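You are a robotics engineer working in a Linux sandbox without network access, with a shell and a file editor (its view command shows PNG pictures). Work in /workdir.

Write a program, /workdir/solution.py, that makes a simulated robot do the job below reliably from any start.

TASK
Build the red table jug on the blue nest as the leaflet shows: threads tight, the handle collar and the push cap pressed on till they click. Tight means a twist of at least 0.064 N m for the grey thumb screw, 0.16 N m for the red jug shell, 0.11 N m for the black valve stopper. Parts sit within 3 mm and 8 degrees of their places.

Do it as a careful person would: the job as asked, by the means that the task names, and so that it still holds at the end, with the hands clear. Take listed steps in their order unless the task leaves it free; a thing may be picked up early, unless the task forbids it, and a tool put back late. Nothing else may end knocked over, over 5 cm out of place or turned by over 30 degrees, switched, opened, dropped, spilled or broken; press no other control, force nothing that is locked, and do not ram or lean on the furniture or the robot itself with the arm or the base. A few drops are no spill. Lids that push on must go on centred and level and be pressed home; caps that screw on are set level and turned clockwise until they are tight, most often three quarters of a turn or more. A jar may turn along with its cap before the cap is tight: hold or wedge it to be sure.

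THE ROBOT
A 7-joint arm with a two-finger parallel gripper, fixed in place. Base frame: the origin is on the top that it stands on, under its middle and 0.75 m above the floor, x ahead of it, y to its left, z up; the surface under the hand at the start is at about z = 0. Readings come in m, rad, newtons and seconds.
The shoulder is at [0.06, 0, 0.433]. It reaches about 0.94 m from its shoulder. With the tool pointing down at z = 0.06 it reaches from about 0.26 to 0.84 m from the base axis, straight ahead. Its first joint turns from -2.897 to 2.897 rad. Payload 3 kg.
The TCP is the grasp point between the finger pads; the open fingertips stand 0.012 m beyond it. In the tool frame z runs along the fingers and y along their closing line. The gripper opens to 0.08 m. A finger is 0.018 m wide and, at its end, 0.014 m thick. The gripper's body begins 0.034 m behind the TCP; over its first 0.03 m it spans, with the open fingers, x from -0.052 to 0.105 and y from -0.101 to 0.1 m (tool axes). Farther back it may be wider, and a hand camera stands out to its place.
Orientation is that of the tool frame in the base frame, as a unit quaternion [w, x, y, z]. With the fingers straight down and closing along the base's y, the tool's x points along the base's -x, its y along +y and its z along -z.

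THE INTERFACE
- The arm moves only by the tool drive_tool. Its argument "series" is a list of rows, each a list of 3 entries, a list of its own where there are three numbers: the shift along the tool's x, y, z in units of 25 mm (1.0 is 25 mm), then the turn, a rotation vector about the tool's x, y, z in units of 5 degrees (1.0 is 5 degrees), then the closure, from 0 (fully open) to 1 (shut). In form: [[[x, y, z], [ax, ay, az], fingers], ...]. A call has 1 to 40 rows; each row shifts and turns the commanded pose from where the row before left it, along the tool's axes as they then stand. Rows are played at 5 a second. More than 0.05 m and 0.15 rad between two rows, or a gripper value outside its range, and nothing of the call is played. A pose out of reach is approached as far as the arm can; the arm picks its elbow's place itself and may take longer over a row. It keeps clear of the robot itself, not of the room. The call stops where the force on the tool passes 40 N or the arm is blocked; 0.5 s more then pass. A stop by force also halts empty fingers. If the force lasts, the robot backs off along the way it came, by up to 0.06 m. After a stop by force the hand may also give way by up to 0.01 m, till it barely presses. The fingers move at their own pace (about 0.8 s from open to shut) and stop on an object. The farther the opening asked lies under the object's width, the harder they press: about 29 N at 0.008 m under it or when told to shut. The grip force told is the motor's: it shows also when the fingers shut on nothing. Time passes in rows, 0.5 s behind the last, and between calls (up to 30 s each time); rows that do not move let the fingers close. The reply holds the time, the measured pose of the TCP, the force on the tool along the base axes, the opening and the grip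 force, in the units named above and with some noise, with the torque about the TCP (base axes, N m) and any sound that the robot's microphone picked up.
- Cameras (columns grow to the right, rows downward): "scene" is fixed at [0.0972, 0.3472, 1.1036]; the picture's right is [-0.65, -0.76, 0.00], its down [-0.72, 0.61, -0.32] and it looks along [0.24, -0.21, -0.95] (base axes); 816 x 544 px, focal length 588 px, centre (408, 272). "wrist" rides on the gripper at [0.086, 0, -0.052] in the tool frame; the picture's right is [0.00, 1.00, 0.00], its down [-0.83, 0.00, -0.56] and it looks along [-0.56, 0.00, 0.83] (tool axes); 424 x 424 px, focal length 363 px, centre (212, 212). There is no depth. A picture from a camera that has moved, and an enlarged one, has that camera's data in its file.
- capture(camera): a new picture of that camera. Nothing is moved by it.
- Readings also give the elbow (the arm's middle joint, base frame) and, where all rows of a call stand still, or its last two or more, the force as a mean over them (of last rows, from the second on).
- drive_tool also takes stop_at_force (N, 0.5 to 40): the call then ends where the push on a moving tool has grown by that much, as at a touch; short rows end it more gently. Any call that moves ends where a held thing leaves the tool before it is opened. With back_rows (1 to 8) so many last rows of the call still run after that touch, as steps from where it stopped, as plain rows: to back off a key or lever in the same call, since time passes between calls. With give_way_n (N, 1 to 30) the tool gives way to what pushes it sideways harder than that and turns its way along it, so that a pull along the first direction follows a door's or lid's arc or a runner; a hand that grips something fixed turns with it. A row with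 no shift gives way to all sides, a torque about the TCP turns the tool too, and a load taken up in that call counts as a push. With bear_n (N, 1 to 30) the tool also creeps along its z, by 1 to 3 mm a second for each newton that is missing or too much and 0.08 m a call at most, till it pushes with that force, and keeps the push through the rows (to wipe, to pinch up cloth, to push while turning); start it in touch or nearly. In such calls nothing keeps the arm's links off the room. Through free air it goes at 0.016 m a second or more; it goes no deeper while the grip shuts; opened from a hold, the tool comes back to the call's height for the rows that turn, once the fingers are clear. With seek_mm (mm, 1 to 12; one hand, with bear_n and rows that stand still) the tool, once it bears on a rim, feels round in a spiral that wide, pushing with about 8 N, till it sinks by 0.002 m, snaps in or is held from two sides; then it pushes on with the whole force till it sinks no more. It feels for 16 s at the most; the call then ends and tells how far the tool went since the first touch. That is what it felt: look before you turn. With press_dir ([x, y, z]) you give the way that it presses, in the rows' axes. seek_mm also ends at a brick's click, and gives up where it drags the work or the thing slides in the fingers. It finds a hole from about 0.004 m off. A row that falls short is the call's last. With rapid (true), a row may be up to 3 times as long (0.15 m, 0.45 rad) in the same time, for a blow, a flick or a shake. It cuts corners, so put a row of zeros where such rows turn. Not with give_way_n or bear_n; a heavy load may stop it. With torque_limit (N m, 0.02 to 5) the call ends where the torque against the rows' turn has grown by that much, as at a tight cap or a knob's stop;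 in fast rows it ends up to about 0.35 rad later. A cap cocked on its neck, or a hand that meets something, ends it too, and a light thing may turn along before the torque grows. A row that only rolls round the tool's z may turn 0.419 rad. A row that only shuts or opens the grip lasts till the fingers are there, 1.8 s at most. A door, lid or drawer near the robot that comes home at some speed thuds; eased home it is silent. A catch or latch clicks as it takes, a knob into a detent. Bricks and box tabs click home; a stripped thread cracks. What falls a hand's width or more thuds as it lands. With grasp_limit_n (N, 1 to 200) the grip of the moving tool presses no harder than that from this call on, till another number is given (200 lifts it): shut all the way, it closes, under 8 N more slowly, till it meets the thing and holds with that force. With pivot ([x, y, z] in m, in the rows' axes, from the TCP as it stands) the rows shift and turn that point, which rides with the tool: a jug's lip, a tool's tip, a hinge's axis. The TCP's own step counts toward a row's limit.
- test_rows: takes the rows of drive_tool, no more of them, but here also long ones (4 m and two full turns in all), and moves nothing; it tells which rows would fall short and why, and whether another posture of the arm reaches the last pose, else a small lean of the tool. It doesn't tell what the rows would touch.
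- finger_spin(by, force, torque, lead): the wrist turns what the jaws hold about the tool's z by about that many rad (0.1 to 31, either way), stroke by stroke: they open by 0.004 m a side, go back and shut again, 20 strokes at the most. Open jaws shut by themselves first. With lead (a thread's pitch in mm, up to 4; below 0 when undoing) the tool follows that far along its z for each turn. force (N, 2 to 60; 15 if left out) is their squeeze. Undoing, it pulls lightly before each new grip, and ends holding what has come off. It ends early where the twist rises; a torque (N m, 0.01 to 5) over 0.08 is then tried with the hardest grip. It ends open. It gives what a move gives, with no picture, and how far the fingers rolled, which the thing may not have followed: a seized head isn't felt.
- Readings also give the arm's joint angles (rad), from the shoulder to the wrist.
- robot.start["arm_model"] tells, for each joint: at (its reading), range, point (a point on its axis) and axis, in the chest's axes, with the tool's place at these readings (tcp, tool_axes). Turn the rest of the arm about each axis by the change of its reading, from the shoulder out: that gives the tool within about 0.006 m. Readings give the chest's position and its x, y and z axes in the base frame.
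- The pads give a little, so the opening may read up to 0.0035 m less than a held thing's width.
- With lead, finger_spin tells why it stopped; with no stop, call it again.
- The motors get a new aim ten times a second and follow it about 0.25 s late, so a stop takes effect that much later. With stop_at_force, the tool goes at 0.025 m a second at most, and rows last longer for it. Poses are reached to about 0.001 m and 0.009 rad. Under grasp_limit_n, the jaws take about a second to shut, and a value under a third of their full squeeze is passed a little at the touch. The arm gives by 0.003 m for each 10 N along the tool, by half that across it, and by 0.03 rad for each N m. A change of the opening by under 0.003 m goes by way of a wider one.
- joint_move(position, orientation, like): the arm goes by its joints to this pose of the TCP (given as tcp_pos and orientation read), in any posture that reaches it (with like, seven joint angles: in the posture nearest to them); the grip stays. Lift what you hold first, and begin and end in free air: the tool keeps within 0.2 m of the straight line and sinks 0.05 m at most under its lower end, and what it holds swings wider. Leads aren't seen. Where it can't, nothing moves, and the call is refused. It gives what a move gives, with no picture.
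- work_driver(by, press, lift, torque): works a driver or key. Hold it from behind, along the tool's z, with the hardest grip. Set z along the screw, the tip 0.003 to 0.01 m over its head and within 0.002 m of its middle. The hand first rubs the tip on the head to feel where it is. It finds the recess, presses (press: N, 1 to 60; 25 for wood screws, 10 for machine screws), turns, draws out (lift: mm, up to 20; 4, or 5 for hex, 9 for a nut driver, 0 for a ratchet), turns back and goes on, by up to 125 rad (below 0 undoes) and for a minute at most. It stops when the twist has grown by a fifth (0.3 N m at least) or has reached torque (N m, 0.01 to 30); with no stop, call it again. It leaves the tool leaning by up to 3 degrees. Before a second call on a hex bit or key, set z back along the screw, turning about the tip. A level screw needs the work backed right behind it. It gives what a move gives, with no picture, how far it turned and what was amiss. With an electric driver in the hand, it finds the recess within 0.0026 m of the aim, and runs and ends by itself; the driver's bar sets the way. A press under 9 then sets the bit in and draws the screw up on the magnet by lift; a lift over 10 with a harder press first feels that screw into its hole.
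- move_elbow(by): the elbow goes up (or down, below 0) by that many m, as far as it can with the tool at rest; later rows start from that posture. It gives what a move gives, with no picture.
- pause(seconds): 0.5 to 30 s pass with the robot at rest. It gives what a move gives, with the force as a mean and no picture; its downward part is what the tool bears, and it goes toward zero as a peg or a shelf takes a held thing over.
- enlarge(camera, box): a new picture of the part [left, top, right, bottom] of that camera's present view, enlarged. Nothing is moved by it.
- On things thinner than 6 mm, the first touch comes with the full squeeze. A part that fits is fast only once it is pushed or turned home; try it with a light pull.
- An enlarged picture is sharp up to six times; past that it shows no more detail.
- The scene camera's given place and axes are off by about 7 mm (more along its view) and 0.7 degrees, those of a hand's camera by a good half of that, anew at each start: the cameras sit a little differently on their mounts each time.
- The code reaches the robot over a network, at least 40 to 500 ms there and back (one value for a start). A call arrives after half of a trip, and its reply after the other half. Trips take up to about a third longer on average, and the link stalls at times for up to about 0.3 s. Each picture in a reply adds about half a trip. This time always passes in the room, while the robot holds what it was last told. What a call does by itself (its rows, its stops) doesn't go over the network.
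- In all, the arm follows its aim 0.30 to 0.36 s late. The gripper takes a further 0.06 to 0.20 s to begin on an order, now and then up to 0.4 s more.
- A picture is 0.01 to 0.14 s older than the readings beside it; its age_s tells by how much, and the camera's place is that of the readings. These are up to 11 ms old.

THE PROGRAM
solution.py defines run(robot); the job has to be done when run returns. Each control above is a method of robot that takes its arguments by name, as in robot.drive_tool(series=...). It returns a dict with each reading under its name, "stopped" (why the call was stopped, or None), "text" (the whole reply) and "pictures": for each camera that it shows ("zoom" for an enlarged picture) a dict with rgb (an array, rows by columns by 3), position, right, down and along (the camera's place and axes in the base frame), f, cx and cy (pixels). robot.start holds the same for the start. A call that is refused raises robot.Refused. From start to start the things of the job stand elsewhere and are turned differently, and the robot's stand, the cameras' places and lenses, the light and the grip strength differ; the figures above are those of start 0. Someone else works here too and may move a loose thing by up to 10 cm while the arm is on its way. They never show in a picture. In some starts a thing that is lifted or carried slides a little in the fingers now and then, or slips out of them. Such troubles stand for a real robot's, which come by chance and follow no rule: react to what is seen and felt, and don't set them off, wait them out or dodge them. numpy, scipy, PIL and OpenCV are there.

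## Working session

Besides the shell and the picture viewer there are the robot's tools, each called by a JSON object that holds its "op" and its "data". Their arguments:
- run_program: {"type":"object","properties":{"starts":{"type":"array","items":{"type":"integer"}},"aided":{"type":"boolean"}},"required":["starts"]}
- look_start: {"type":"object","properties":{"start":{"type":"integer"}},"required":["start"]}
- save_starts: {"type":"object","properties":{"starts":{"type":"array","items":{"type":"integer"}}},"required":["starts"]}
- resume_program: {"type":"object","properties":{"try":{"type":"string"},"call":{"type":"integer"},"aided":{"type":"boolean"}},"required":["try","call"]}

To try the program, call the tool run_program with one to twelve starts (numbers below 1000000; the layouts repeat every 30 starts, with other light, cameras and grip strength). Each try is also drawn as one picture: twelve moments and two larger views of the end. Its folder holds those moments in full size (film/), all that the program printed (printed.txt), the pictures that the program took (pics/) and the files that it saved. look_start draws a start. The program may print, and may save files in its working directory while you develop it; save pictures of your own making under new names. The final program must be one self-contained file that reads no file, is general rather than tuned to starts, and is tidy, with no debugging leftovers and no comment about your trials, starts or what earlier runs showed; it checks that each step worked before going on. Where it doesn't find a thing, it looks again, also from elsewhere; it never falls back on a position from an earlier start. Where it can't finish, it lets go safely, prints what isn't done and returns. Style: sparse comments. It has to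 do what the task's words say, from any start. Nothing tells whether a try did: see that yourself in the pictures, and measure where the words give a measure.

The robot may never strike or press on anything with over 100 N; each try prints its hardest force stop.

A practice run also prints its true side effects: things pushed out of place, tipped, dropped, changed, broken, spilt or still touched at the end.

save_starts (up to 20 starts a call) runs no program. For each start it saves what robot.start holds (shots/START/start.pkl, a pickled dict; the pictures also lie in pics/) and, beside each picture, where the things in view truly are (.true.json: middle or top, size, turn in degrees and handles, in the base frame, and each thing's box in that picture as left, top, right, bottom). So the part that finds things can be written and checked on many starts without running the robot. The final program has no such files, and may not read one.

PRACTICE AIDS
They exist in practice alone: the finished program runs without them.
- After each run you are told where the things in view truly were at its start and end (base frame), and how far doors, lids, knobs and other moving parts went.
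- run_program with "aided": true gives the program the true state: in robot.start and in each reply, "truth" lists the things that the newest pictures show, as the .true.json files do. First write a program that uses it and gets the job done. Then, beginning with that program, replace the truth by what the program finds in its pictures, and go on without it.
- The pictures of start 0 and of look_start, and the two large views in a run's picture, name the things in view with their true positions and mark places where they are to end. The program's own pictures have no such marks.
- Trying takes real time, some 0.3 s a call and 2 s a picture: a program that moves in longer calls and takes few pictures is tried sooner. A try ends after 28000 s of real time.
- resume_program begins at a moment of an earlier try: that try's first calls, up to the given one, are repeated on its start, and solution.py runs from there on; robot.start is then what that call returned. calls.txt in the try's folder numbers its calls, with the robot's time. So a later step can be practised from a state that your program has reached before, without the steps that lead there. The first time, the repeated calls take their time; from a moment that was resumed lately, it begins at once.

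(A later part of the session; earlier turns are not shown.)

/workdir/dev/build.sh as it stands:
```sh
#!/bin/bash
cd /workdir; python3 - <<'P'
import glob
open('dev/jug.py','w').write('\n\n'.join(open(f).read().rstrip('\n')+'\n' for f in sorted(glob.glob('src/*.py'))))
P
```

```bash
cd /workdir && cat src/k_build.py
```

```text
# ---------------------------------------------------------------- building

def nudges(step, rings):
    yield np.zeros(3)
    for ring in range(1, rings + 1):
        for k in np.arange(6 * ring) * 5 % (6 * ring):
            yield ring * step * spoke(np.array(k * TAU / (6 * ring)))


def socket_heading(views, pose):
    """The foot's pose, turned so that the square over its socket lies on the edges seen."""
    body, square = (Shape(solid) for solid in FOOT.shape.solids)

    def support(place):
        traces = [Trace(view, square, place, MM, screens=[(body, place)]) for view in views]
        return sum(trace.support(np.zeros(len(trace.points)), 0.4 * MM) for trace in traces) / max(sum(len(t.points) for t in traces), 1)

    finds = [Find(support(place), place) for place in turned(pose, 240)[:60]]
    log('socket', np.degrees(heading(best(finds).pose.R[:, 0])) % 90, best(finds).score, np.median([f.score for f in finds]))  #D
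    return best(finds).pose


class Builder:
    def __init__(self, robot):
        self.arm, self.room = Arm(robot), Room()
        self.mover = Mover(self.arm, self.room)
        self.eyes = Eyes(self.mover)
        self.survey, self.hands = Survey(self.eyes), Hands(self.eyes)
        self.planner = self.hands.planner
        self.built, self.last_seen = [], {}
        self.moving = None

    def build(self):
        self.survey.look_round()
        for part in STEPS:
            log('=====', part.name)  #D
            self.install(part)
            self.built.append(part)
        self.mover.rise(0.36)

    def install(self, part):
        self.planner.shunned.clear()
        for _ in range(14):
            try:
                if self.advance(part):
                    return
            except Lost:
                raise
            except Trouble as trouble:
                log('TROUBLE', type(trouble).__name__, trouble)  #D
                self.recover(trouble)
        raise Trouble(f"the {part.name} couldn't be fitted")

    def advance(self, part):
        """Takes the next step toward having the part in the jug; tells whether it is in."""
        room = self.room
        for other in self.loose():
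            if other not in room.things and (other in self.last_seen or other is COLLAR or other is part):
                self.moving = None
                self.survey.relocate(other, self.last_seen.pop(other, None))
        if self.placed(part):
            return self.fasten(part)
        blocker = self.obstructing(part)
        if blocker is not None:
            self.move(blocker, self.parkings(blocker))
        elif not self.move(part, self.stations(part)):
            self.make_room(part)
        return False

    def recover(self, trouble):
        hands, part = self.hands, self.moving
        self.planner.shunned.append(self.arm.pose.R)
        self.arm.rest()
        if hands.holding:
            try:
                return self.put_aside()
            except Trouble as again:
                log('TROUBLE again', again)  #D
                self.arm.rest()
        if hands.holding:
            hands.lower(0.0, 3 * MM)
        if hands.part is not None:
            self.last_seen[part] = hands.carried.p
        elif isinstance(trouble, Gone) and part in self.room.things:
            self.last_seen[part] = self.room.things.pop(part)[1] @ part.shape.core
        hands.let_go()
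        self.arm.rest(1.5)

    # -- where parts belong

    def loose(self):
        return [part for part in STEPS if part not in self.built]

    def seat(self, part):
        under, nest = STEPS[part], self.survey.nest
        centre = nest.p if under is None else self.room.pose(under) @ (UP * under.top)
        # Tightening the stopper takes up the foot's play and turns the collar clockwise by about this much.
        return Pose([*centre[:2], part.seat], nest.R @ yawed(0.04 * (part is COLLAR)))

    def errors(self, part):
        """How far the part lies beside its seat, above it, and askew."""
        pose, seat = self.room.pose(part), self.seat(part)
        if part is RING and pose.tilt > 2:
            pose = pose @ Pose(UP * part.top, turn([np.pi, 0, 0]))
        middle = UP * min(part.top, 0.05)
        return (np.linalg.norm((pose @ middle - seat @ middle)[:2]), (pose @ middle - seat @ middle)[2],
                pose.gap(seat)[1] if part is COLLAR else pose.tilt)

    def placed(self, part):
        beside, above, askew = self.errors(part)
        return beside < 3 * MM and abs(above - PROUD.get(part, 0) / 2) < PROUD.get(part, 0) / 2 + 2.2 * MM and askew < 0.09

    def inspect(self, part):
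        """Measures a part on the jug from two sides."""
        pose, side = self.room.pose(part), heading(-self.arm.pose.R[:, 0]) - heading(self.survey.nest.p)
        top, side = pose @ (UP * part.top), np.clip(wrap(side - 0.8) + 0.8, -1.6, 3.2)
        size, views = 0.2 if part is COLLAR else max(0.08, 3 * part.width / 2, 0.12 * (part is FOOT)), []
        for yaw in heading(top) + np.array([side, side + (1.8 if side < 0.8 else -1.8)]):
            if self.eyes.aim(top, 0.19 if part is COLLAR else 0.15, yaw, 0.1, skip=[part for part in STEPS if self.room.in_jug(part)]):
                views.append(self.eyes.shoot(top, size))
        screens, finds = self.room.near(top, part), []
        for shift, tilt, cost in ((3 * MM, 0.04, 0), (7 * MM, 0.3, 0.06)):
            play = [shift, shift, shift, tilt, tilt, 0.08 * (part in (FOOT, COLLAR))]
            found, score = refit(views, part.shape, pose, play, Pose(top), screens) if views else (pose, 0.0)
            finds.append(Find(score - cost, found))
        self.room.put(part, best(finds).pose)
        log('inspect', part.name, best(finds).pose.p / MM, 'top', best(finds).pose @ (UP * part.top) / MM, np.array(self.errors(part)) * [1000, 1000, 57.3], [f.score for f in finds])  #D
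        if best(finds).score < 0.33:
            raise Gone(f"the {part.name} isn't on the jug")

    # -- moving parts

    def move(self, part, stations):
        """Takes the part to the first of the stations that a hold can be found for; tells whether there was one."""
        self.moving = part
        if part is FOOT and self.room.pose(part).tilt < 0.2:
            self.square_foot()
        for put, targets, steepest in stations:
            hold = self.planner.plan(part, self.room.pose(part), targets, steepest) if targets else None
            if hold is not None:
                log('move', part.name, put.__name__, 'slant', slant_of(self.room.pose(part).R @ hold.tool.R), slant_of(targets[0].R @ hold.tool.R), 'spot', hold.spot / MM, hold.gap)  #D
                self.hands.pick(part, hold)
                put(part, targets)
                return True
        return False

    def square_foot(self):
        pose = self.room.pose(FOOT)
        views = self.eyes.orbit(pose.p + 0.01 * UP, 0.21, (-0.8, 0.7, 2.2), 0.12, (FOOT, "clutter"))
        pose, score = refit(views, Shape(FOOT.shape.solids[0]), pose, self.survey.STANDING, screens=self.room.near(pose.p, FOOT)) if views else (pose, 0)
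        log('foot', pose.p / MM, score)  #D
        if score < 0.3:
            raise Gone("the foot has moved")
        self.room.put(FOOT, socket_heading(views, pose))

    def stations(self, part):
        """Where to take the part next: the way to set it down, the poses that will do, and the hand's greatest slant there."""
        seat, tilt = self.seat(part), self.room.pose(part).tilt
        if part is COLLAR:
            yield self.insert, [seat], 0.5
            yield self.rest_on_neck, turned(seat.raised(PROUD[part]), 24), 1.75
            yield from self.parkings(part)
        elif part is RING and tilt > 2.6:
            yield self.insert, turned(seat @ Pose(UP * part.top, turn([np.pi, 0, 0])), 12), 0.95
        elif tilt < 0.5:
            yield self.insert, turned(seat, 4 if part is FOOT else 12), 0.95
        else:
            yield from self.parkings(part)

    def parkings(self, part):
        """Stations on the free mat: upright if the part can stand, else on its side."""
        spots, shape = self.free_spots(part), part.shape
        rests = [axes for axes in shape.rests if abs(axes[2, 2]) < 0.5]
        if shape.round:
            rests = [np.eye(3)] + [axes @ yawed(roll) for axes in rests or [turn([0, np.pi / 2, 0])] for roll in np.arange(6) * TAU / 6]
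        else:
            rests.sort(key=lambda axes: -axes[2] @ self.room.pose(part).R[2] if part in self.room.things else 0)
        for axes in rests:
            yield self.park, [shape.resting(pose.R @ axes, spot) for spot in spots for pose in turned(Pose(), 8)], 1.15

    def free_spots(self, part):
        survey, span = self.survey, part.shape.span
        here = (self.room.pose(part) if part in self.room.things else self.hands.carried).p
        spots = survey.places()[30:-30:6, 30:-30:6].reshape(-1, 3)
        room = self.room.distance(spots + 0.01 * UP, (part,), 0.2) - span
        costs = (np.linalg.norm(spots - here, axis=1) + 3 * np.abs(np.linalg.norm(spots, axis=1) - 0.52)
                 + 12 * np.maximum(0.07 - room, 0) + 8 * np.maximum(0.2 + span - np.linalg.norm(spots - survey.nest.p, axis=1), 0))
        chosen = []
        for i in np.argsort(costs):
            if room[i] > 0.015 and len(chosen) < 3 and all(np.linalg.norm(spots[i] - other) > 0.08 for other in chosen):
                chosen.append(spots[i])
        return chosen

    def obstructing(self, part):
        """A loose part that lies over this one, or where it is to go."""
        places = [self.seat(part).raised(height) for height in (0, 0.01, 0.02, 0.04)]
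        if part is not COLLAR:
            places += [self.room.pose(part).raised(height) for height in (0.006, 0.012, 0.024, 0.04)]
        points = spread(places, part.shape.skin)
        for other in self.loose():
            if other is not part and other in self.room.things:
                if other.shape.distance(self.room.pose(other).inverse() @ points).min() < (6 if other is COLLAR else 0.5) * MM:
                    return other
        return None

    def make_room(self, part, possible=None):
        """Moves aside whatever keeps the hand from the part or from the jug."""
        things = self.room.things
        ends = (self.room.pose(part).p, self.survey.nest.p)
        gaps = {other: min(np.linalg.norm((things[other][1] @ other.shape.middle - end)[:2]) for end in ends) - other.shape.span
                for other in self.loose() if other is not part and other in things}
        if possible is None:
            def possible():
                return any(self.planner.plan(part, self.room.pose(part), targets, steepest) for _, targets, steepest in self.stations(part))
        for other in [*sorted((other for other in gaps if gaps[other] < 0.13), key=gaps.get), "tall", "clutter"]:
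            if other in things:
                entry = things.pop(other)
                helps = possible()
                log('make room', getattr(other, 'name', other), helps)  #D
                if helps and other not in gaps:
                    return
                things[other] = entry
                if helps and self.move(other, self.parkings(other)):
                    return
        if not self.room.in_jug(part) and self.move(part, self.parkings(part)):
            return
        for other in sorted(gaps, key=gaps.get)[:2]:
            if self.move(other, self.parkings(other)):
                return
        raise Lost(f"the {part.name} can't be got at")

    def put_aside(self):
        part = self.hands.part
        if self.room.distance(self.hands.carried @ part.shape.skin).min() < 10 * MM:
            self.mover.slide(self.arm.pose.raised(min(part.entry, 0.03)), 0.012)
        for put, targets, _ in self.parkings(part):
            if targets and slant_of(targets[0].R @ self.hands.hold.tool.R) < 1.4 and self.planner.landing(part, self.hands.hold, targets):
                return put(part, targets)
        raise NoWay(f"no room to set the {part.name} down")

    def park(self, part, targets):
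        hands = self.hands
        target = hands.bring(targets, 10 * MM)
        hands.lower(target.p[2] - 6 * MM, force=3)
        hands.release()
        pose = self.room.pose(part)
        if pose.tilt > 0.2:
            self.arm.rest(1.5)
            views = self.survey.close_views(part, pose)
            search = Search(views, part, pose @ part.shape.core, 0.015)
            find = confirm(views, part, search.climb(search.match(pose, 0.012), 0.1), self.survey.ASKEW, self.room)
            if not self.survey.accept(part, find):
                raise Gone(f"the {part.name} has rolled away")

    def rest_on_neck(self, part, targets):
        """Leaves the collar loose on the jug's neck, from where it can be taken from above."""
        hands = self.hands
        target = hands.bring(targets, 16 * MM)
        for nudge in nudges(1.3 * MM, 2):
            hands.hover(target.shifted(nudge), 16 * MM if not nudge.any() else hands.carried.p[2] - target.p[2] + 2 * MM)
            hands.lower(target.p[2] + 0.3 * MM, 0.8 * MM, 2.5)
            log('neck', nudge / MM, (hands.carried.p - target.p) / MM, self.arm.force, self.arm.reply['stopped'])  #D
            if hands.carried.p[2] < target.p[2] + 2 * MM:
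                break
        hands.release()
        self.inspect(part)

    def insert(self, part, targets):
        """Lowers the part into its place, feeling round for it where it lands too high."""
        hands, proud = self.hands, PROUD.get(part, 0)
        target = hands.bring(targets, part.entry + 4 * MM)
        touches = []
        for nudge in nudges(0.9 * MM, 2):
            if touches:
                self.mover.slide(self.arm.pose.raised(4 * MM), 0.004)
                if len(touches) % 3 == 1:
                    hands.review()
                hands.hover(target.shifted(nudge), touches[-1][0] + 3 * MM)
            touches.append((self.sink(part, target), nudge))
            log('touch', nudge / MM, touches[-1][0] / MM, hands.carried.p / MM, self.arm.force)  #D
            if touches[-1][0] < 2.5 * MM + proud * (part not in CLICKS):
                break
        else:
            self.mover.slide(self.arm.pose.raised(4 * MM), 0.004)
            hands.hover(target.shifted(min(touches, key=lambda touch: touch[0])[1]), max(touch[0] for touch in touches) + 2 * MM)
            if self.sink(part, target) > proud + 7 * MM:
                raise Trouble(f"the {part.name} doesn't go in")
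        hands.release()
        self.inspect(part)

    def sink(self, part, target):
        """One try at lowering the part; returns how far above its seat it stays."""
        hands, seat = self.hands, target.p[2]
        if hands.carried.p[2] < seat + 0.03 or not hands.lower(seat + 0.025, 4 * MM):
            hands.lower(seat - 3 * MM)
        if part is FOOT and hands.carried.p[2] > seat + 2.5 * MM:
            self.key_foot(seat)
        for force in (8, 15) if part in CLICKS else (4,):
            if hands.bear(force, 7 if part in CLICKS else 4) or hands.carried.p[2] < seat + 2 * MM:
                break
        hands.feel()
        return hands.carried.p[2] - seat

    def key_foot(self, seat):
        """Turns the foot to and fro on the boss till it drops on."""

    def fasten(self, part):
        """Screws a placed part down or presses it home, and tells whether it then sits on its seat."""
        self.moving = part
        if part in THREADS:
            try:
                self.hands.screw(part)
            except NoWay:
                self.make_room(part, lambda: False)
                return False
            self.room.put(part, self.room.pose(part).raised(part.seat - self.room.pose(part).p[2]))
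            self.inspect(part)
        elif part in CLICKS and self.errors(part)[1] > 2.2 * MM:
            self.hands.press(part, 25)
            self.inspect(part)
        beside, above, askew = self.errors(part)
        return beside < 3 * MM and above < 2.2 * MM and askew < 0.1


def run(robot):
    builder = Builder(robot)
    try:
        builder.build()
        print("The jug is built.")
    except (Trouble, robot.Refused) as trouble:
        print(f"Stopped, as {trouble}. Not fitted: {', '.join(part.name for part in builder.loose())}.")
        builder.hands.let_go()
```

```bash
cd /workdir && bash dev/build.sh && python3 -c "import solution" && echo ok
```

```text
ok
```

{"op": "run_program", "data": {"starts": [0,1,11], "aided": true}}

```text
start 0: the program ran to its end; ended at 744 s after 440 calls; force stops 0; side effects: none; picture: runs/022_start0/film.png
truly, at the start (base frame, m): black jug foot middle [0.35, 0.304, 0.013], turned -129.0 degrees; brown rubber cushion middle [0.73, 0.269, 0.01], turned 9.0 degrees; wide glass liner middle [0.629, 0.079, 0.056], turned 28.0 degrees; white neck gasket middle [0.543, -0.019, 0.006], turned -49.0 degrees; gold trim ring middle [0.274, -0.005, 0.005], turned -158.0 degrees; steel tea strainer middle [0.41, -0.316, 0.023], turned -58.0 degrees; yellow valve pin middle [0.466, 0.007, 0.015], turned 8.0 degrees; grey thumb screw middle [0.581, 0.301, 0.013], turned 46.0 degrees; red jug shell middle [0.834, 0.141, 0.072], turned 133.0 degrees; black handle collar middle [0.362, -0.246, 0.063], turned 45.0 degrees; black valve stopper middle [0.258, -0.122, 0.014], turned -137.0 degrees; red push cap middle [0.331, -0.147, 0.009], turned 20.0 degrees; jug leaflet middle [0.667, -0.138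, 0.133], turned -135.0 degrees
truly, at the end (base frame, m): black jug foot middle [0.442, 0.081, 0.025], turned -137.0 degrees; brown rubber cushion middle [0.442, 0.082, 0.055], turned -20.0 degrees; wide glass liner middle [0.657, 0.134, 0.056], turned 27.0 degrees; white neck gasket middle [0.543, -0.019, 0.006], turned -49.0 degrees; gold trim ring middle [0.274, -0.005, 0.005], turned -158.0 degrees; steel tea strainer middle [0.41, -0.316, 0.023], turned -58.0 degrees; yellow valve pin middle [0.466, 0.007, 0.015], turned 8.0 degrees; red jug shell middle [0.834, 0.141, 0.072], turned 133.0 degrees; black handle collar middle [0.362, -0.246, 0.063], turned 45.0 degrees; black valve stopper middle [0.258, -0.122, 0.014], turned -137.0 degrees; red push cap middle [0.331, -0.147, 0.009], turned 20.0 degrees; silver core plate middle [0.138, -0.449, 0.008], turned -135.0 degrees; red buffer middle [0.145, -0.308, 0.011], turned -135.0 degrees; blue retainer plate middle [0.049, -0.403, 0.005], turned -135.0 degrees; red buffer middle [0.092, -0.255, 0.011], turned -135.0 degrees; black ejector plate middle [-0.014, -0.339, 0.006], turned -135.0 degrees
Stopped, as the glass liner wasn't found. Not fitted: glass liner, neck gasket, jug shell, trim ring, tea strainer, handle collar, valve stopper, valve pin, push cap.
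sim 744 real 896 cpu 178 mem 245 ['395:TROUBLE Gone the glass liner has moved', '507:REFUSED joint_move it found no way there; nothing moved [-1.04 -0.28 0', '644:REFUSED joint_move it found no way there; nothing moved [-0.94 -0.19 -']

start 1: the program ran to its end; ended at 2476 s after 1438 calls; force stops 0; side effects: none; picture: runs/022_start1/film.png
truly, at the start (base frame, m): black jug foot middle [0.601, -0.09, 0.013], turned 9.0 degrees; brown rubber cushion middle [0.719, -0.279, 0.01], turned 83.0 degrees; wide glass liner middle [0.611, -0.263, 0.056], turned 86.0 degrees; white neck gasket middle [0.309, -0.191, 0.006], turned -162.0 degrees; gold trim ring middle [0.258, -0.064, 0.005], turned -155.0 degrees; steel tea strainer middle [0.514, -0.282, 0.023], turned 34.0 degrees; grey thumb screw middle [0.72, -0.003, 0.013], turned -32.0 degrees; red jug shell middle [0.839, -0.276, 0.072], turned -21.0 degrees; black handle collar middle [0.039, -0.428, 0.025], turned 161.0 degrees; black valve stopper middle [0.409, -0.269, 0.014], turned 6.0 degrees; red push cap middle [0.262, -0.266, 0.009], turned 8.0 degrees; jug leaflet middle [0.452, -0.493, 0.133], turned -180.0 degrees
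truly, at the end (base frame, m): black jug foot middle [0.42, -0.155, 0.025], turned -3.0 degrees; gold trim ring middle [0.42, -0.155, 0.154], turned -74.0 degrees; yellow valve pin middle [0.141, -0.193, 0.015], turned 16.0 degrees; red jug shell middle [0.42, -0.155, 0.1], turned -52.0 degrees; black handle collar middle [0.436, -0.146, 0.139], turned -151.0 degrees; black valve stopper middle [0.42, -0.155, 0.196], turned 23.0 degrees; red push cap middle [0.262, -0.266, 0.009], turned 8.0 degrees; jug leaflet middle [0.452, -0.493, 0.133], turned -180.0 degrees
Stopped, as the valve stopper couldn't be fitted. Not fitted: valve stopper, valve pin, push cap.
sim 2476 real 4306 cpu 172 mem 246 ['238:SLID', '662:HEARD thud', '662:TROUBLE Trouble stopped on the way: the held thing left the tool; the ', '732:TROUBLE Trouble stopped on the way: stopped in row 5: the held thing l', '1032:HEARD snap', '1044:SLID', '1087:TROUBLE Gone the fingers met something at the valve stopper', '1142:TROUBLE Gone the fingers met something at the valve stopper', '1296:HEARD pop']

start 11: the program ran to its end; ended at 1303 s after 721 calls; force stops 0; side effects: none; picture: runs/022_start11/film.png
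truly, at the start (base frame, m): black jug foot middle [0.482, -0.124, 0.013], turned 100.0 degrees; wide glass liner middle [0.456, -0.295, 0.056], turned -131.0 degrees; white neck gasket middle [0.34, -0.04, 0.006], turned -73.0 degrees; steel tea strainer middle [0.424, 0.055, 0.023], turned -43.0 degrees; yellow valve pin middle [0.059, -0.413, 0.015], turned -112.0 degrees; grey thumb screw middle [0.624, -0.028, 0.013], turned 42.0 degrees; red jug shell middle [0.646, -0.191, 0.072], turned -138.0 degrees; black handle collar middle [0.082, -0.33, 0.063], turned 0.0 degrees; black valve stopper middle [0.158, -0.202, 0.014], turned 167.0 degrees; red push cap middle [0.201, -0.35, 0.009], turned 14.0 degrees
truly, at the end (base frame, m): wide glass liner middle [0.371, -0.154, 0.108], turned -133.0 degrees; steel tea strainer middle [0.419, 0.08, 0.023], turned -43.0 degrees; yellow valve pin middle [0.059, -0.413, 0.015], turned -112.0 degrees; red jug shell middle [0.37, -0.155, 0.1], turned 10.0 degrees; black handle collar middle [0.082, -0.33, 0.063], turned 0.0 degrees; black valve stopper middle [0.538, 0.008, 0.014], turned -148.0 degrees; red push cap middle [0.201, -0.35, 0.009], turned 14.0 degrees
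Stopped, as the trim ring couldn't be fitted. Not fitted: trim ring, tea strainer, handle collar, valve stopper, valve pin, push cap.
sim 1302 real 1615 cpu 252 mem 241 ['248:SLID', '502:TROUBLE Gone the cushion has moved', '664:TROUBLE NoWay no free way', '924:TROUBLE NoWay the arm fell short', '955:TROUBLE NoWay no free way', '958:TROUBLE again no free way', '999:REFUSED joint_move it found no way there; nothing moved [-0.48 -0.48 -', '1024:REFUSED joint_move it found no way there; nothing moved [-2.27 -0.91 1', '1024:REFUSED joint_move it found no way there; nothing moved [-2.27 -0.91 1']
```

```bash
cd /workdir && cut -c1-230 runs/022_start0/log.txt
```

```text
3 #3 nest [0.44 0.09 0.  ] 0.94
12 #9 aim out of reach
12 #9 aim out of reach
29 #24 cal 7 7 [442.42  81.35  -0.  ] 44.68 [-2.61  6.69 -1.81] [ 0.46 -0.29  0.05] 0.82 [-0.84 -0.18  0.  ]
29 #24 bench 44.68 0.83 [144. 348.   0.] [-553.5 -396. ] [504. 351.]
56 #42 aim out of reach
56 #42 aim out of reach
56 #42 aim out of reach
56 #42 aim out of reach
56 #42 aim out of reach
56 #42 aim out of reach
56 #42 aim out of reach
56 #42 aim out of reach
56 #42 aim out of reach
56 #42 aim out of reach
56 #42 aim out of reach
56 #42 aim out of reach
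56 #42 aim out of reach
56 #42 aim out of reach
56 #42 aim out of reach
56 #42 aim out of reach
56 #42 aim out of reach
56 #42 aim out of reach
56 #42 aim out of reach
56 #42 aim out of reach
56 #42 aim out of reach
56 #42 aim out of reach
56 #42 aim out of reach
56 #42 aim out of reach
56 #42 aim out of reach
56 #42 aim out of reach
56 #42 aim out of reach
56 #42 aim out of reach
56 #42 aim out of reach
56 #42 aim out of reach
56 #42 aim out of reach
56 #42 aim out of reach
56 #42 aim out of reach
56 #42 aim out of reach
56 #42 aim out of reach
56 #42 aim out of reach
56 #42 aim out of reach
56 #42 aim out of reach
56 #42 aim out of reach
56 #42 aim out of reach
56 #42 aim out of reach
56 #42 aim out of reach
56 #42 aim out of reach
56 #42 aim out of reach
56 #42 aim out of reach
56 #42 aim out of reach
56 #42 aim out of reach
56 #42 aim out of reach
56 #42 aim out of reach
56 #42 aim out of reach
56 #42 aim out of reach
56 #42 aim out of reach
56 #42 aim out of reach
56 #42 aim out of reach
56 #42 aim out of reach
56 #42 aim out of reach
56 #42 aim out of reach
56 #42 aim out of reach
56 #42 aim out of reach
56 #42 aim out of reach
56 #42 aim out of reach
56 #42 aim out of reach
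56 #42 aim out of reach
56 #42 aim out of reach
56 #42 aim out of reach
63 #45 aim out of reach
63 #45 aim out of reach
63 #45 aim out of reach
63 #45 aim out of reach
63 #45 aim out of reach
63 #45 aim out of reach
63 #45 aim out of reach
63 #45 aim out of reach
63 #45 aim out of reach
63 #45 aim out of reach
63 #45 aim out of reach
63 #45 aim out of reach
63 #45 aim out of reach
63 #45 aim out of reach
63 #45 aim out of reach
63 #45 aim out of reach
63 #45 aim out of reach
63 #45 aim out of reach
63 #45 aim out of reach
63 #45 aim out of reach
63 #45 aim out of reach
63 #45 aim out of reach
63 #45 aim out of reach
63 #45 aim out of reach
63 #45 aim out of reach
63 #45 aim out of reach
63 #45 aim out of reach
63 #45 aim out of reach
63 #45 aim out of reach
67 #48 aim no free way
85 #60 aim out of reach
85 #60 aim out of reach
85 #60 aim out of reach
85 #60 aim out of reach
89 #63 bench -135.32 0.95 [ -6. 222.   0.] [-576.  -355.5] [616.5 441. ]
106 #72 cal 13 13 [442.43  81.41  -0.  ] -135.11 [-2.34  4.6  -0.08] [ 0.2  -0.32 -0.16] 0.81 [-0.71 -0.25  0.  ]
106 #72 bench -135.11 0.96 [ -6. 222.   0.] [-576.  -355.5] [616.5 441. ]
106 #72 accept cushion 1.55 [730.23 268.87   0.59] [0. 0. 1.]
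106 #72 accept valve pin 1.51 [466.58   7.57   0.54] [ 0. -0.  1.]
106 #72 accept thumb screw 1.46 [581.78 301.36  -0.27] [ 0. -0.  1.]
106 #72 accept jug shell 1.44 [834.66 141.06   1.17] [ 0. -0.  1.]
106 #72 accept valve stopper 1.42 [ 258.24 -121.26    0.49] [-0.  0.  1.]
106 #72 accept push cap 1.42 [ 331.24 -147.04   -0.15] [ 0. -0.  1.]
106 #72 accept neck gasket 1.40 [543.07 -18.89   1.02] [0. 0. 1.]
106 #72 accept jug foot 1.35 [351.3  305.18  -1.4 ] [-0. -0.  1.]
106 #72 accept trim ring 1.31 [274.39  -4.61   0.73] [-0. -0.  1.]
106 #72 accept glass liner 1.28 [630.    79.39   0.29] [ 0. -0.  1.]
106 #72 accept tea strainer 1.21 [ 410.34 -315.7     0.31] [-0.  0.  1.]
106 #72 accept post 1.36 [ 374.11 -237.1    -0.39] [ 0. -0.  1.]
106 #72 hung 0.53
148 #84 accept handle collar 1.19 [ 375.39 -233.37   81.97] [-0.01 -0.    1.  ]
148 #84 ===== jug foot
157 #87    true [350. 304.  13.] -129.00 0 [ 0. 26.] tcp [319.4 307.5 129.8]
161 #90    true [350. 304.  13.] -129.00 0 [ 0. 26.] tcp [352.2 316.8 133.4]
166 #93    true [350. 304.  13.] -129.00 0 [ 0. 26.] tcp [381.2 297.6 129. ]
166 #93 foot [350.84 304.92  -1.05] 0.42
166 #93 socket 50.89 0.73 0.53
166 #93 move jug foot insert slant 0.00 0.00 spot [ 0.  0. 18.] 0.01
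174 #97    true [350. 304.  13.] -129.00 0 [ 0. 26.] tcp [350.1 304.9  72.6]
174 #97 sight jug foot [-0.24 -0.21  0.65] [350.6  304.71  -0.4 ] 0.53 0.92
176 #99    true [350. 304.  13.] -129.00 0 [ 0. 26.] tcp [349.9 304.6  45.9]
176 #99 sight jug foot [-0.19 -0.21  0.65] [350.66 304.71  -0.4 ] 0.49 0.00
185 #107    true [349. 304.  35.] -129.00 0 [22. 48.] tcp [349.3 304.2  45.6]
185 #107 held jug foot [-0.93 -0.1   1.47] [ 0.   -3.17  0.  ] 0.44 0.44 30.00 at [350.11 304.59  21.7 ]
190 #111    true [442.  81.  48.] -135.00 0 [35. 61.] tcp [441.6  80.4  58. ]
190 #111 held jug foot [-0.54  0.23  0.02] [0.   2.6  0.01] 0.52 0.45 30.00 at [442.4   80.72  34.1 ]
197 #116    stop stopped in row 11: the force on the tool changed by as much as was asked; the commanded pose now lies on the r [0.10 -0.50 -0.40]
199 #117 bear 4 [442.21  81.45  35.5 ] [ 0.04 -0.82  3.31] None
199 #117 touch [0. 0. 0.] -0.40 [442.34  81.54  11.6 ] [ 0.04 -0.82  3.31]
204 #122    true [442.  82.  25.] -134.00 0 [12. 38.] tcp [447.4  87.4 108.8]
208 #125    true [442.  82.  25.] -134.00 0 [12. 38.] tcp [433.7  86.2 108.8]
208 #125 inspect jug foot [442.51  81.79  11.49] top [443.05  82.43  37.88] [ 1.19 -0.52  1.8 ] [0.46 0.42]
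208 #125 ===== thumb screw
208 #125 move thumb screw insert slant 0.00 0.00 spot [ 0.  0. 17.] 0.01
214 #129    true [581. 301.  13.] 46.00 0 [ 0. 25.] tcp [581.5 301.5  74.6]
214 #129 sight thumb screw [-0.7  -0.18 -0.6 ] [581.08 301.18  -0.87] 0.44 0.62
217 #131    true [581. 301.  13.] 46.00 0 [ 0. 25.] tcp [580.8 300.9  45. ]
217 #131 sight thumb screw [-0.61 -0.12 -0.22] [581.17 301.24  -0.48] 0.39 0.70
225 #139    true [580. 300.  36.] 46.00 0 [23. 48.] tcp [580.5 299.7  47.4]
225 #139 held thumb screw [ 0.98 -0.01 -1.67] [ 0.    2.57 -0.  ] 0.60 0.51 30.80 at [580.45 299.77  22.72]
230 #143    true [443.  82.  66.] 46.00 0 [53. 78.] tcp [443.2  82.2  77.4]
230 #143 held thumb screw [ 0.88  0.03 -1.58] [-0.    2.77  0.  ] 0.62 0.51 30.80 at [443.03  82.36  52.72]
238 #148    stop stopped in row 12: the force on the tool changed by as much as was asked; the commanded pose now lies on the r [-0.20 0.40 0.40]
239 #149 bear 4 [443.31  81.95  53.2 ] [-2.45 -2.26  3.79] None
239 #149 touch [0. 0. 0.] 3.32 [442.55  81.73  28.52] [-2.45 -2.26  3.79]
244 #154    true [442.  82.  42.] 46.00 0 [29. 54.] tcp [432.5  78.8 124.8]
249 #157    true [442.  82.  42.] 46.00 0 [29. 54.] tcp [441.3  91.5 123.7]
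249 #157 inspect thumb screw [443.11  81.36  29.27] top [442.89  82.08  54.26] [0.38 4.06 1.73] [0.51 0.45]
277 #171 stroke 0.00 4.29 4.30 [442.91  81.65  53.9 ] [1.2 0.9 3.2] [-0.04 0.10 0.02] False
296 #181 stroke 4.29 4.31 4.30 [442.51  81.45  52.5 ] [ 0.8 -0.7  4.6] [-0.02 0.09 0.02] False
316 #191    stop stopped in row 31: the torque grew by the amount asked; the commanded pose is now the measured one [0.90 -0.20 1.20]
316 #191 stroke 8.60 3.83 4.30 [442.51  81.45  52.  ] [ 0.9 -0.2  1.2] [-0.02 0.12 -0.05] True
333 #205 tight 12.60 [0.06 0.16 0.14 0.45] -0.03
339 #210    true [442.  81.  38.] 45.00 0 [25. 50.] tcp [450.2  77.2 121.4]
342 #213    true [442.  81.  38.] 45.00 0 [25. 50.] tcp [445.4  90.4 121.1]
342 #213 inspect thumb screw [442.1   81.42  24.93] top [443.15  81.45  49.91] [ 0.98 -0.29  2.42] [0.48 0.43]
342 #213 ===== cushion
342 #213 move cushion insert slant 0.00 0.00 spot [ 0.  0. 12.] 0.01
352 #218    true [730. 269.  10.] 9.00 0 [ 0. 19.] tcp [727.8 270.7  68.4]
352 #218 sight cushion [ 0.33 -0.06  0.08] [730.56 268.81   0.67] 0.65 0.86
354 #220    true [730. 269.  10.] 9.00 0 [ 0. 19.] tcp [729.7 268.3  39.7]
354 #220 sight cushion [ 0.41 -0.03  0.03] [730.64 268.85   0.63] 0.64 0.87
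363 #228    true [731. 268.  32.] 10.00 0 [22. 41.] tcp [731.1 268.7  39.5]
363 #228 held cushion [-1.5   0.01  0.82] [-0.01 -0.95 -0.  ] 0.51 0.49 55.90 at [732.09 268.4   22.83]
370 #232    true [442.  82.  75.] -21.00 0 [66. 85.] tcp [442.8  81.9  83. ]
370 #232 held cushion [-0.6  -0.22  0.4 ] [ 0.03 -0.45  0.  ] 0.59 0.58 55.90 at [443.49  81.46  66.33]
377 #237    stop stopped in row 10: the force on the tool changed by as much as was asked; the commanded pose now lies on the r [-0.90 0.20 1.10]
378 #238 bear 4 [442.31  82.05  62.4 ] [-0.57  0.13  3.25] None
378 #238 touch [0. 0. 0.] 0.43 [442.24  81.52  45.73] [-0.57  0.13  3.25]
382 #242    true [442.  82.  55.] -20.00 0 [45. 64.] tcp [442.4  71.8 136.5]
386 #245    true [442.  82.  55.] -20.00 0 [45. 64.] tcp [450.6  84.2 136. ]
386 #245 inspect cushion [442.29  82.18  45.98] top [442.28  82.06  65.38] [1.06 0.68 0.38] [0.55 0.50]
386 #245 ===== glass liner
386 #245 move glass liner insert slant 0.00 0.00 spot [  0.   0. 104.] 0.01
395 #249    true [657. 134.  56.] 27.00 0 [  0. 112.] tcp [629.   78.4 157.3]
395 #249 sight glass liner [-0.63 -3.82  0.45] [629.38  75.57   0.73] 0.09 -0.04
395 #249 TROUBLE Gone the glass liner has moved
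416 #265 hunt glass liner False 1.16 [658.21 134.48  54.44]
437 #276 accept glass liner 0.72 [743.36  49.11   0.6 ] [-0.01  0.01  1.  ]
437 #276 hunt glass liner False 1.00 [657.79 134.44  47.02]
437 #276 hunt glass liner False 0.67 [719.96  19.65  32.66]
460 #288 accept glass liner 0.00 None None
460 #288 hunt glass liner False 1.15 [658.21 134.5   54.47]
480 #300 accept glass liner 0.71 [751.02  46.59  -0.76] [ 0.08 -0.05  1.  ]
480 #300 hunt glass liner False 0.95 [657.39 134.09  49.08]
480 #300 hunt glass liner False 0.59 [671.87 143.86  55.03]
480 #300 aim out of reach
480 #300 aim out of reach
480 #300 aim out of reach
480 #300 aim out of reach
507 #315 aim out of reach
507 #316 REFUSED joint_move it found no way there; nothing moved [-1.04 -0.28 0.03 2.46 -0.18 1.21 -0.54] {'position': [0.08769264674536197, -0.2712871861879854, 0.44209320497180227], 'orientation': [-0.14410958046677363, -0.26168
507 #316 aim it found no way there; nothing moved
507 #316 aim out of reach
507 #316 aim out of reach
512 #319 aim out of reach
512 #319 aim out of reach
512 #319 aim out of reach
512 #319 aim out of reach
538 #340 aim out of reach
542 #343 hunt glass liner False 0.84 [ 146.63 -424.19   32.93]
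565 #356 accept glass liner 0.78 [ 110.45 -466.14   37.98] [-1.   -0.   -0.04]
565 #356 hunt glass liner False 0.76 [ 116.77 -461.62   36.32]
592 #369 accept glass liner 0.70 [ 186.5  -398.83   36.28] [-1.   -0.   -0.04]
592 #369 hunt glass liner False 0.73 [ 112.62 -457.53   39.23]
592 #369 aim out of reach
592 #369 aim out of reach
592 #369 aim out of reach
592 #369 aim out of reach
592 #369 aim no free way
592 #369 aim out of reach
592 #369 aim out of reach
592 #369 aim out of reach
592 #369 aim out of reach
592 #369 aim no free way
592 #369 aim out of reach
592 #369 aim out of reach
592 #369 aim no free way
592 #369 aim out of reach
592 #369 aim out of reach
592 #369 aim out of reach
592 #369 aim no free way
592 #369 aim out of reach
592 #369 aim out of reach
592 #369 aim no free way
592 #369 aim out of reach
592 #369 aim out of reach
592 #369 aim out of reach
592 #369 aim out of reach
592 #369 aim out of reach
592 #369 aim no free way
592 #369 aim out of reach
592 #369 aim out of reach
592 #369 aim out of reach
592 #369 aim out of reach
592 #369 aim out of reach
592 #369 aim out of reach
592 #369 aim out of reach
592 #369 aim out of reach
592 #369 aim out of reach
592 #369 aim out of reach
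592 #369 aim out of reach
592 #369 aim out of reach
592 #369 aim out of reach
592 #369 aim out of reach
592 #369 aim out of reach
592 #369 aim out of reach
592 #369 aim out of reach
592 #369 aim out of reach
592 #369 aim no free way
592 #369 aim out of reach
592 #369 aim out of reach
592 #369 aim no free way
592 #369 aim out of reach
592 #369 aim out of reach
592 #369 aim no free way
592 #369 aim out of reach
592 #369 aim out of reach
592 #369 aim out of reach
592 #369 aim out of reach
592 #369 aim out of reach
592 #369 aim out of reach
592 #369 aim out of reach
592 #369 aim out of reach
592 #369 aim no free way
592 #369 aim out of reach
592 #369 aim out of reach
592 #369 aim out of reach
592 #369 aim no free way
592 #369 aim out of reach
592 #369 aim out of reach
592 #369 aim out of reach
592 #369 aim no free way
592 #369 aim out of reach
592 #369 aim out of reach
592 #369 aim out of reach
592 #369 aim no free way
592 #369 aim out of reach
592 #369 aim out of reach
592 #369 aim out of reach
592 #369 aim no free way
592 #369 aim out of reach
592 #369 aim no free way
592 #369 aim out of reach
592 #369 aim out of reach
592 #369 aim out of reach
592 #369 aim out of reach
592 #369 aim out of reach
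592 #369 aim no free way
592 #369 aim no free way
592 #369 aim out of reach
592 #369 aim out of reach
592 #369 aim no free way
592 #369 aim out of reach
592 #369 aim no free way
592 #369 aim no free way
644 #386 aim out of reach
644 #387 REFUSED joint_move it found no way there; nothing moved [-0.94 -0.19 -0.10 2.50 -0.29 0.59 -2.43] {'position': [0.08769264674536197, -0.2712871861879854, 0.44209320497180227], 'orientation': [-0.14410958046677363, -0.2616
644 #387 aim it found no way there; nothing moved
644 #387 aim out of reach
644 #387 aim out of reach
648 #390 aim no free way
648 #390 aim out of reach
648 #390 aim no free way
648 #390 aim no free way
681 #411 aim out of reach
685 #414 hunt glass liner False 0.64 [ 139.9  -469.32   59.65]
708 #427 accept glass liner 0.73 [ 113.07 -471.7    31.4 ] [-1.    0.02  0.09]
708 #427 hunt glass liner False 0.60 [ 142.79 -469.28   55.98]
708 #427 hunt glass liner False 0.60 [ 206.91 -434.4    57.7 ]
734 #439 accept glass liner 0.77 [ 190.09 -393.5    41.66] [-0.98  0.02 -0.17]
```

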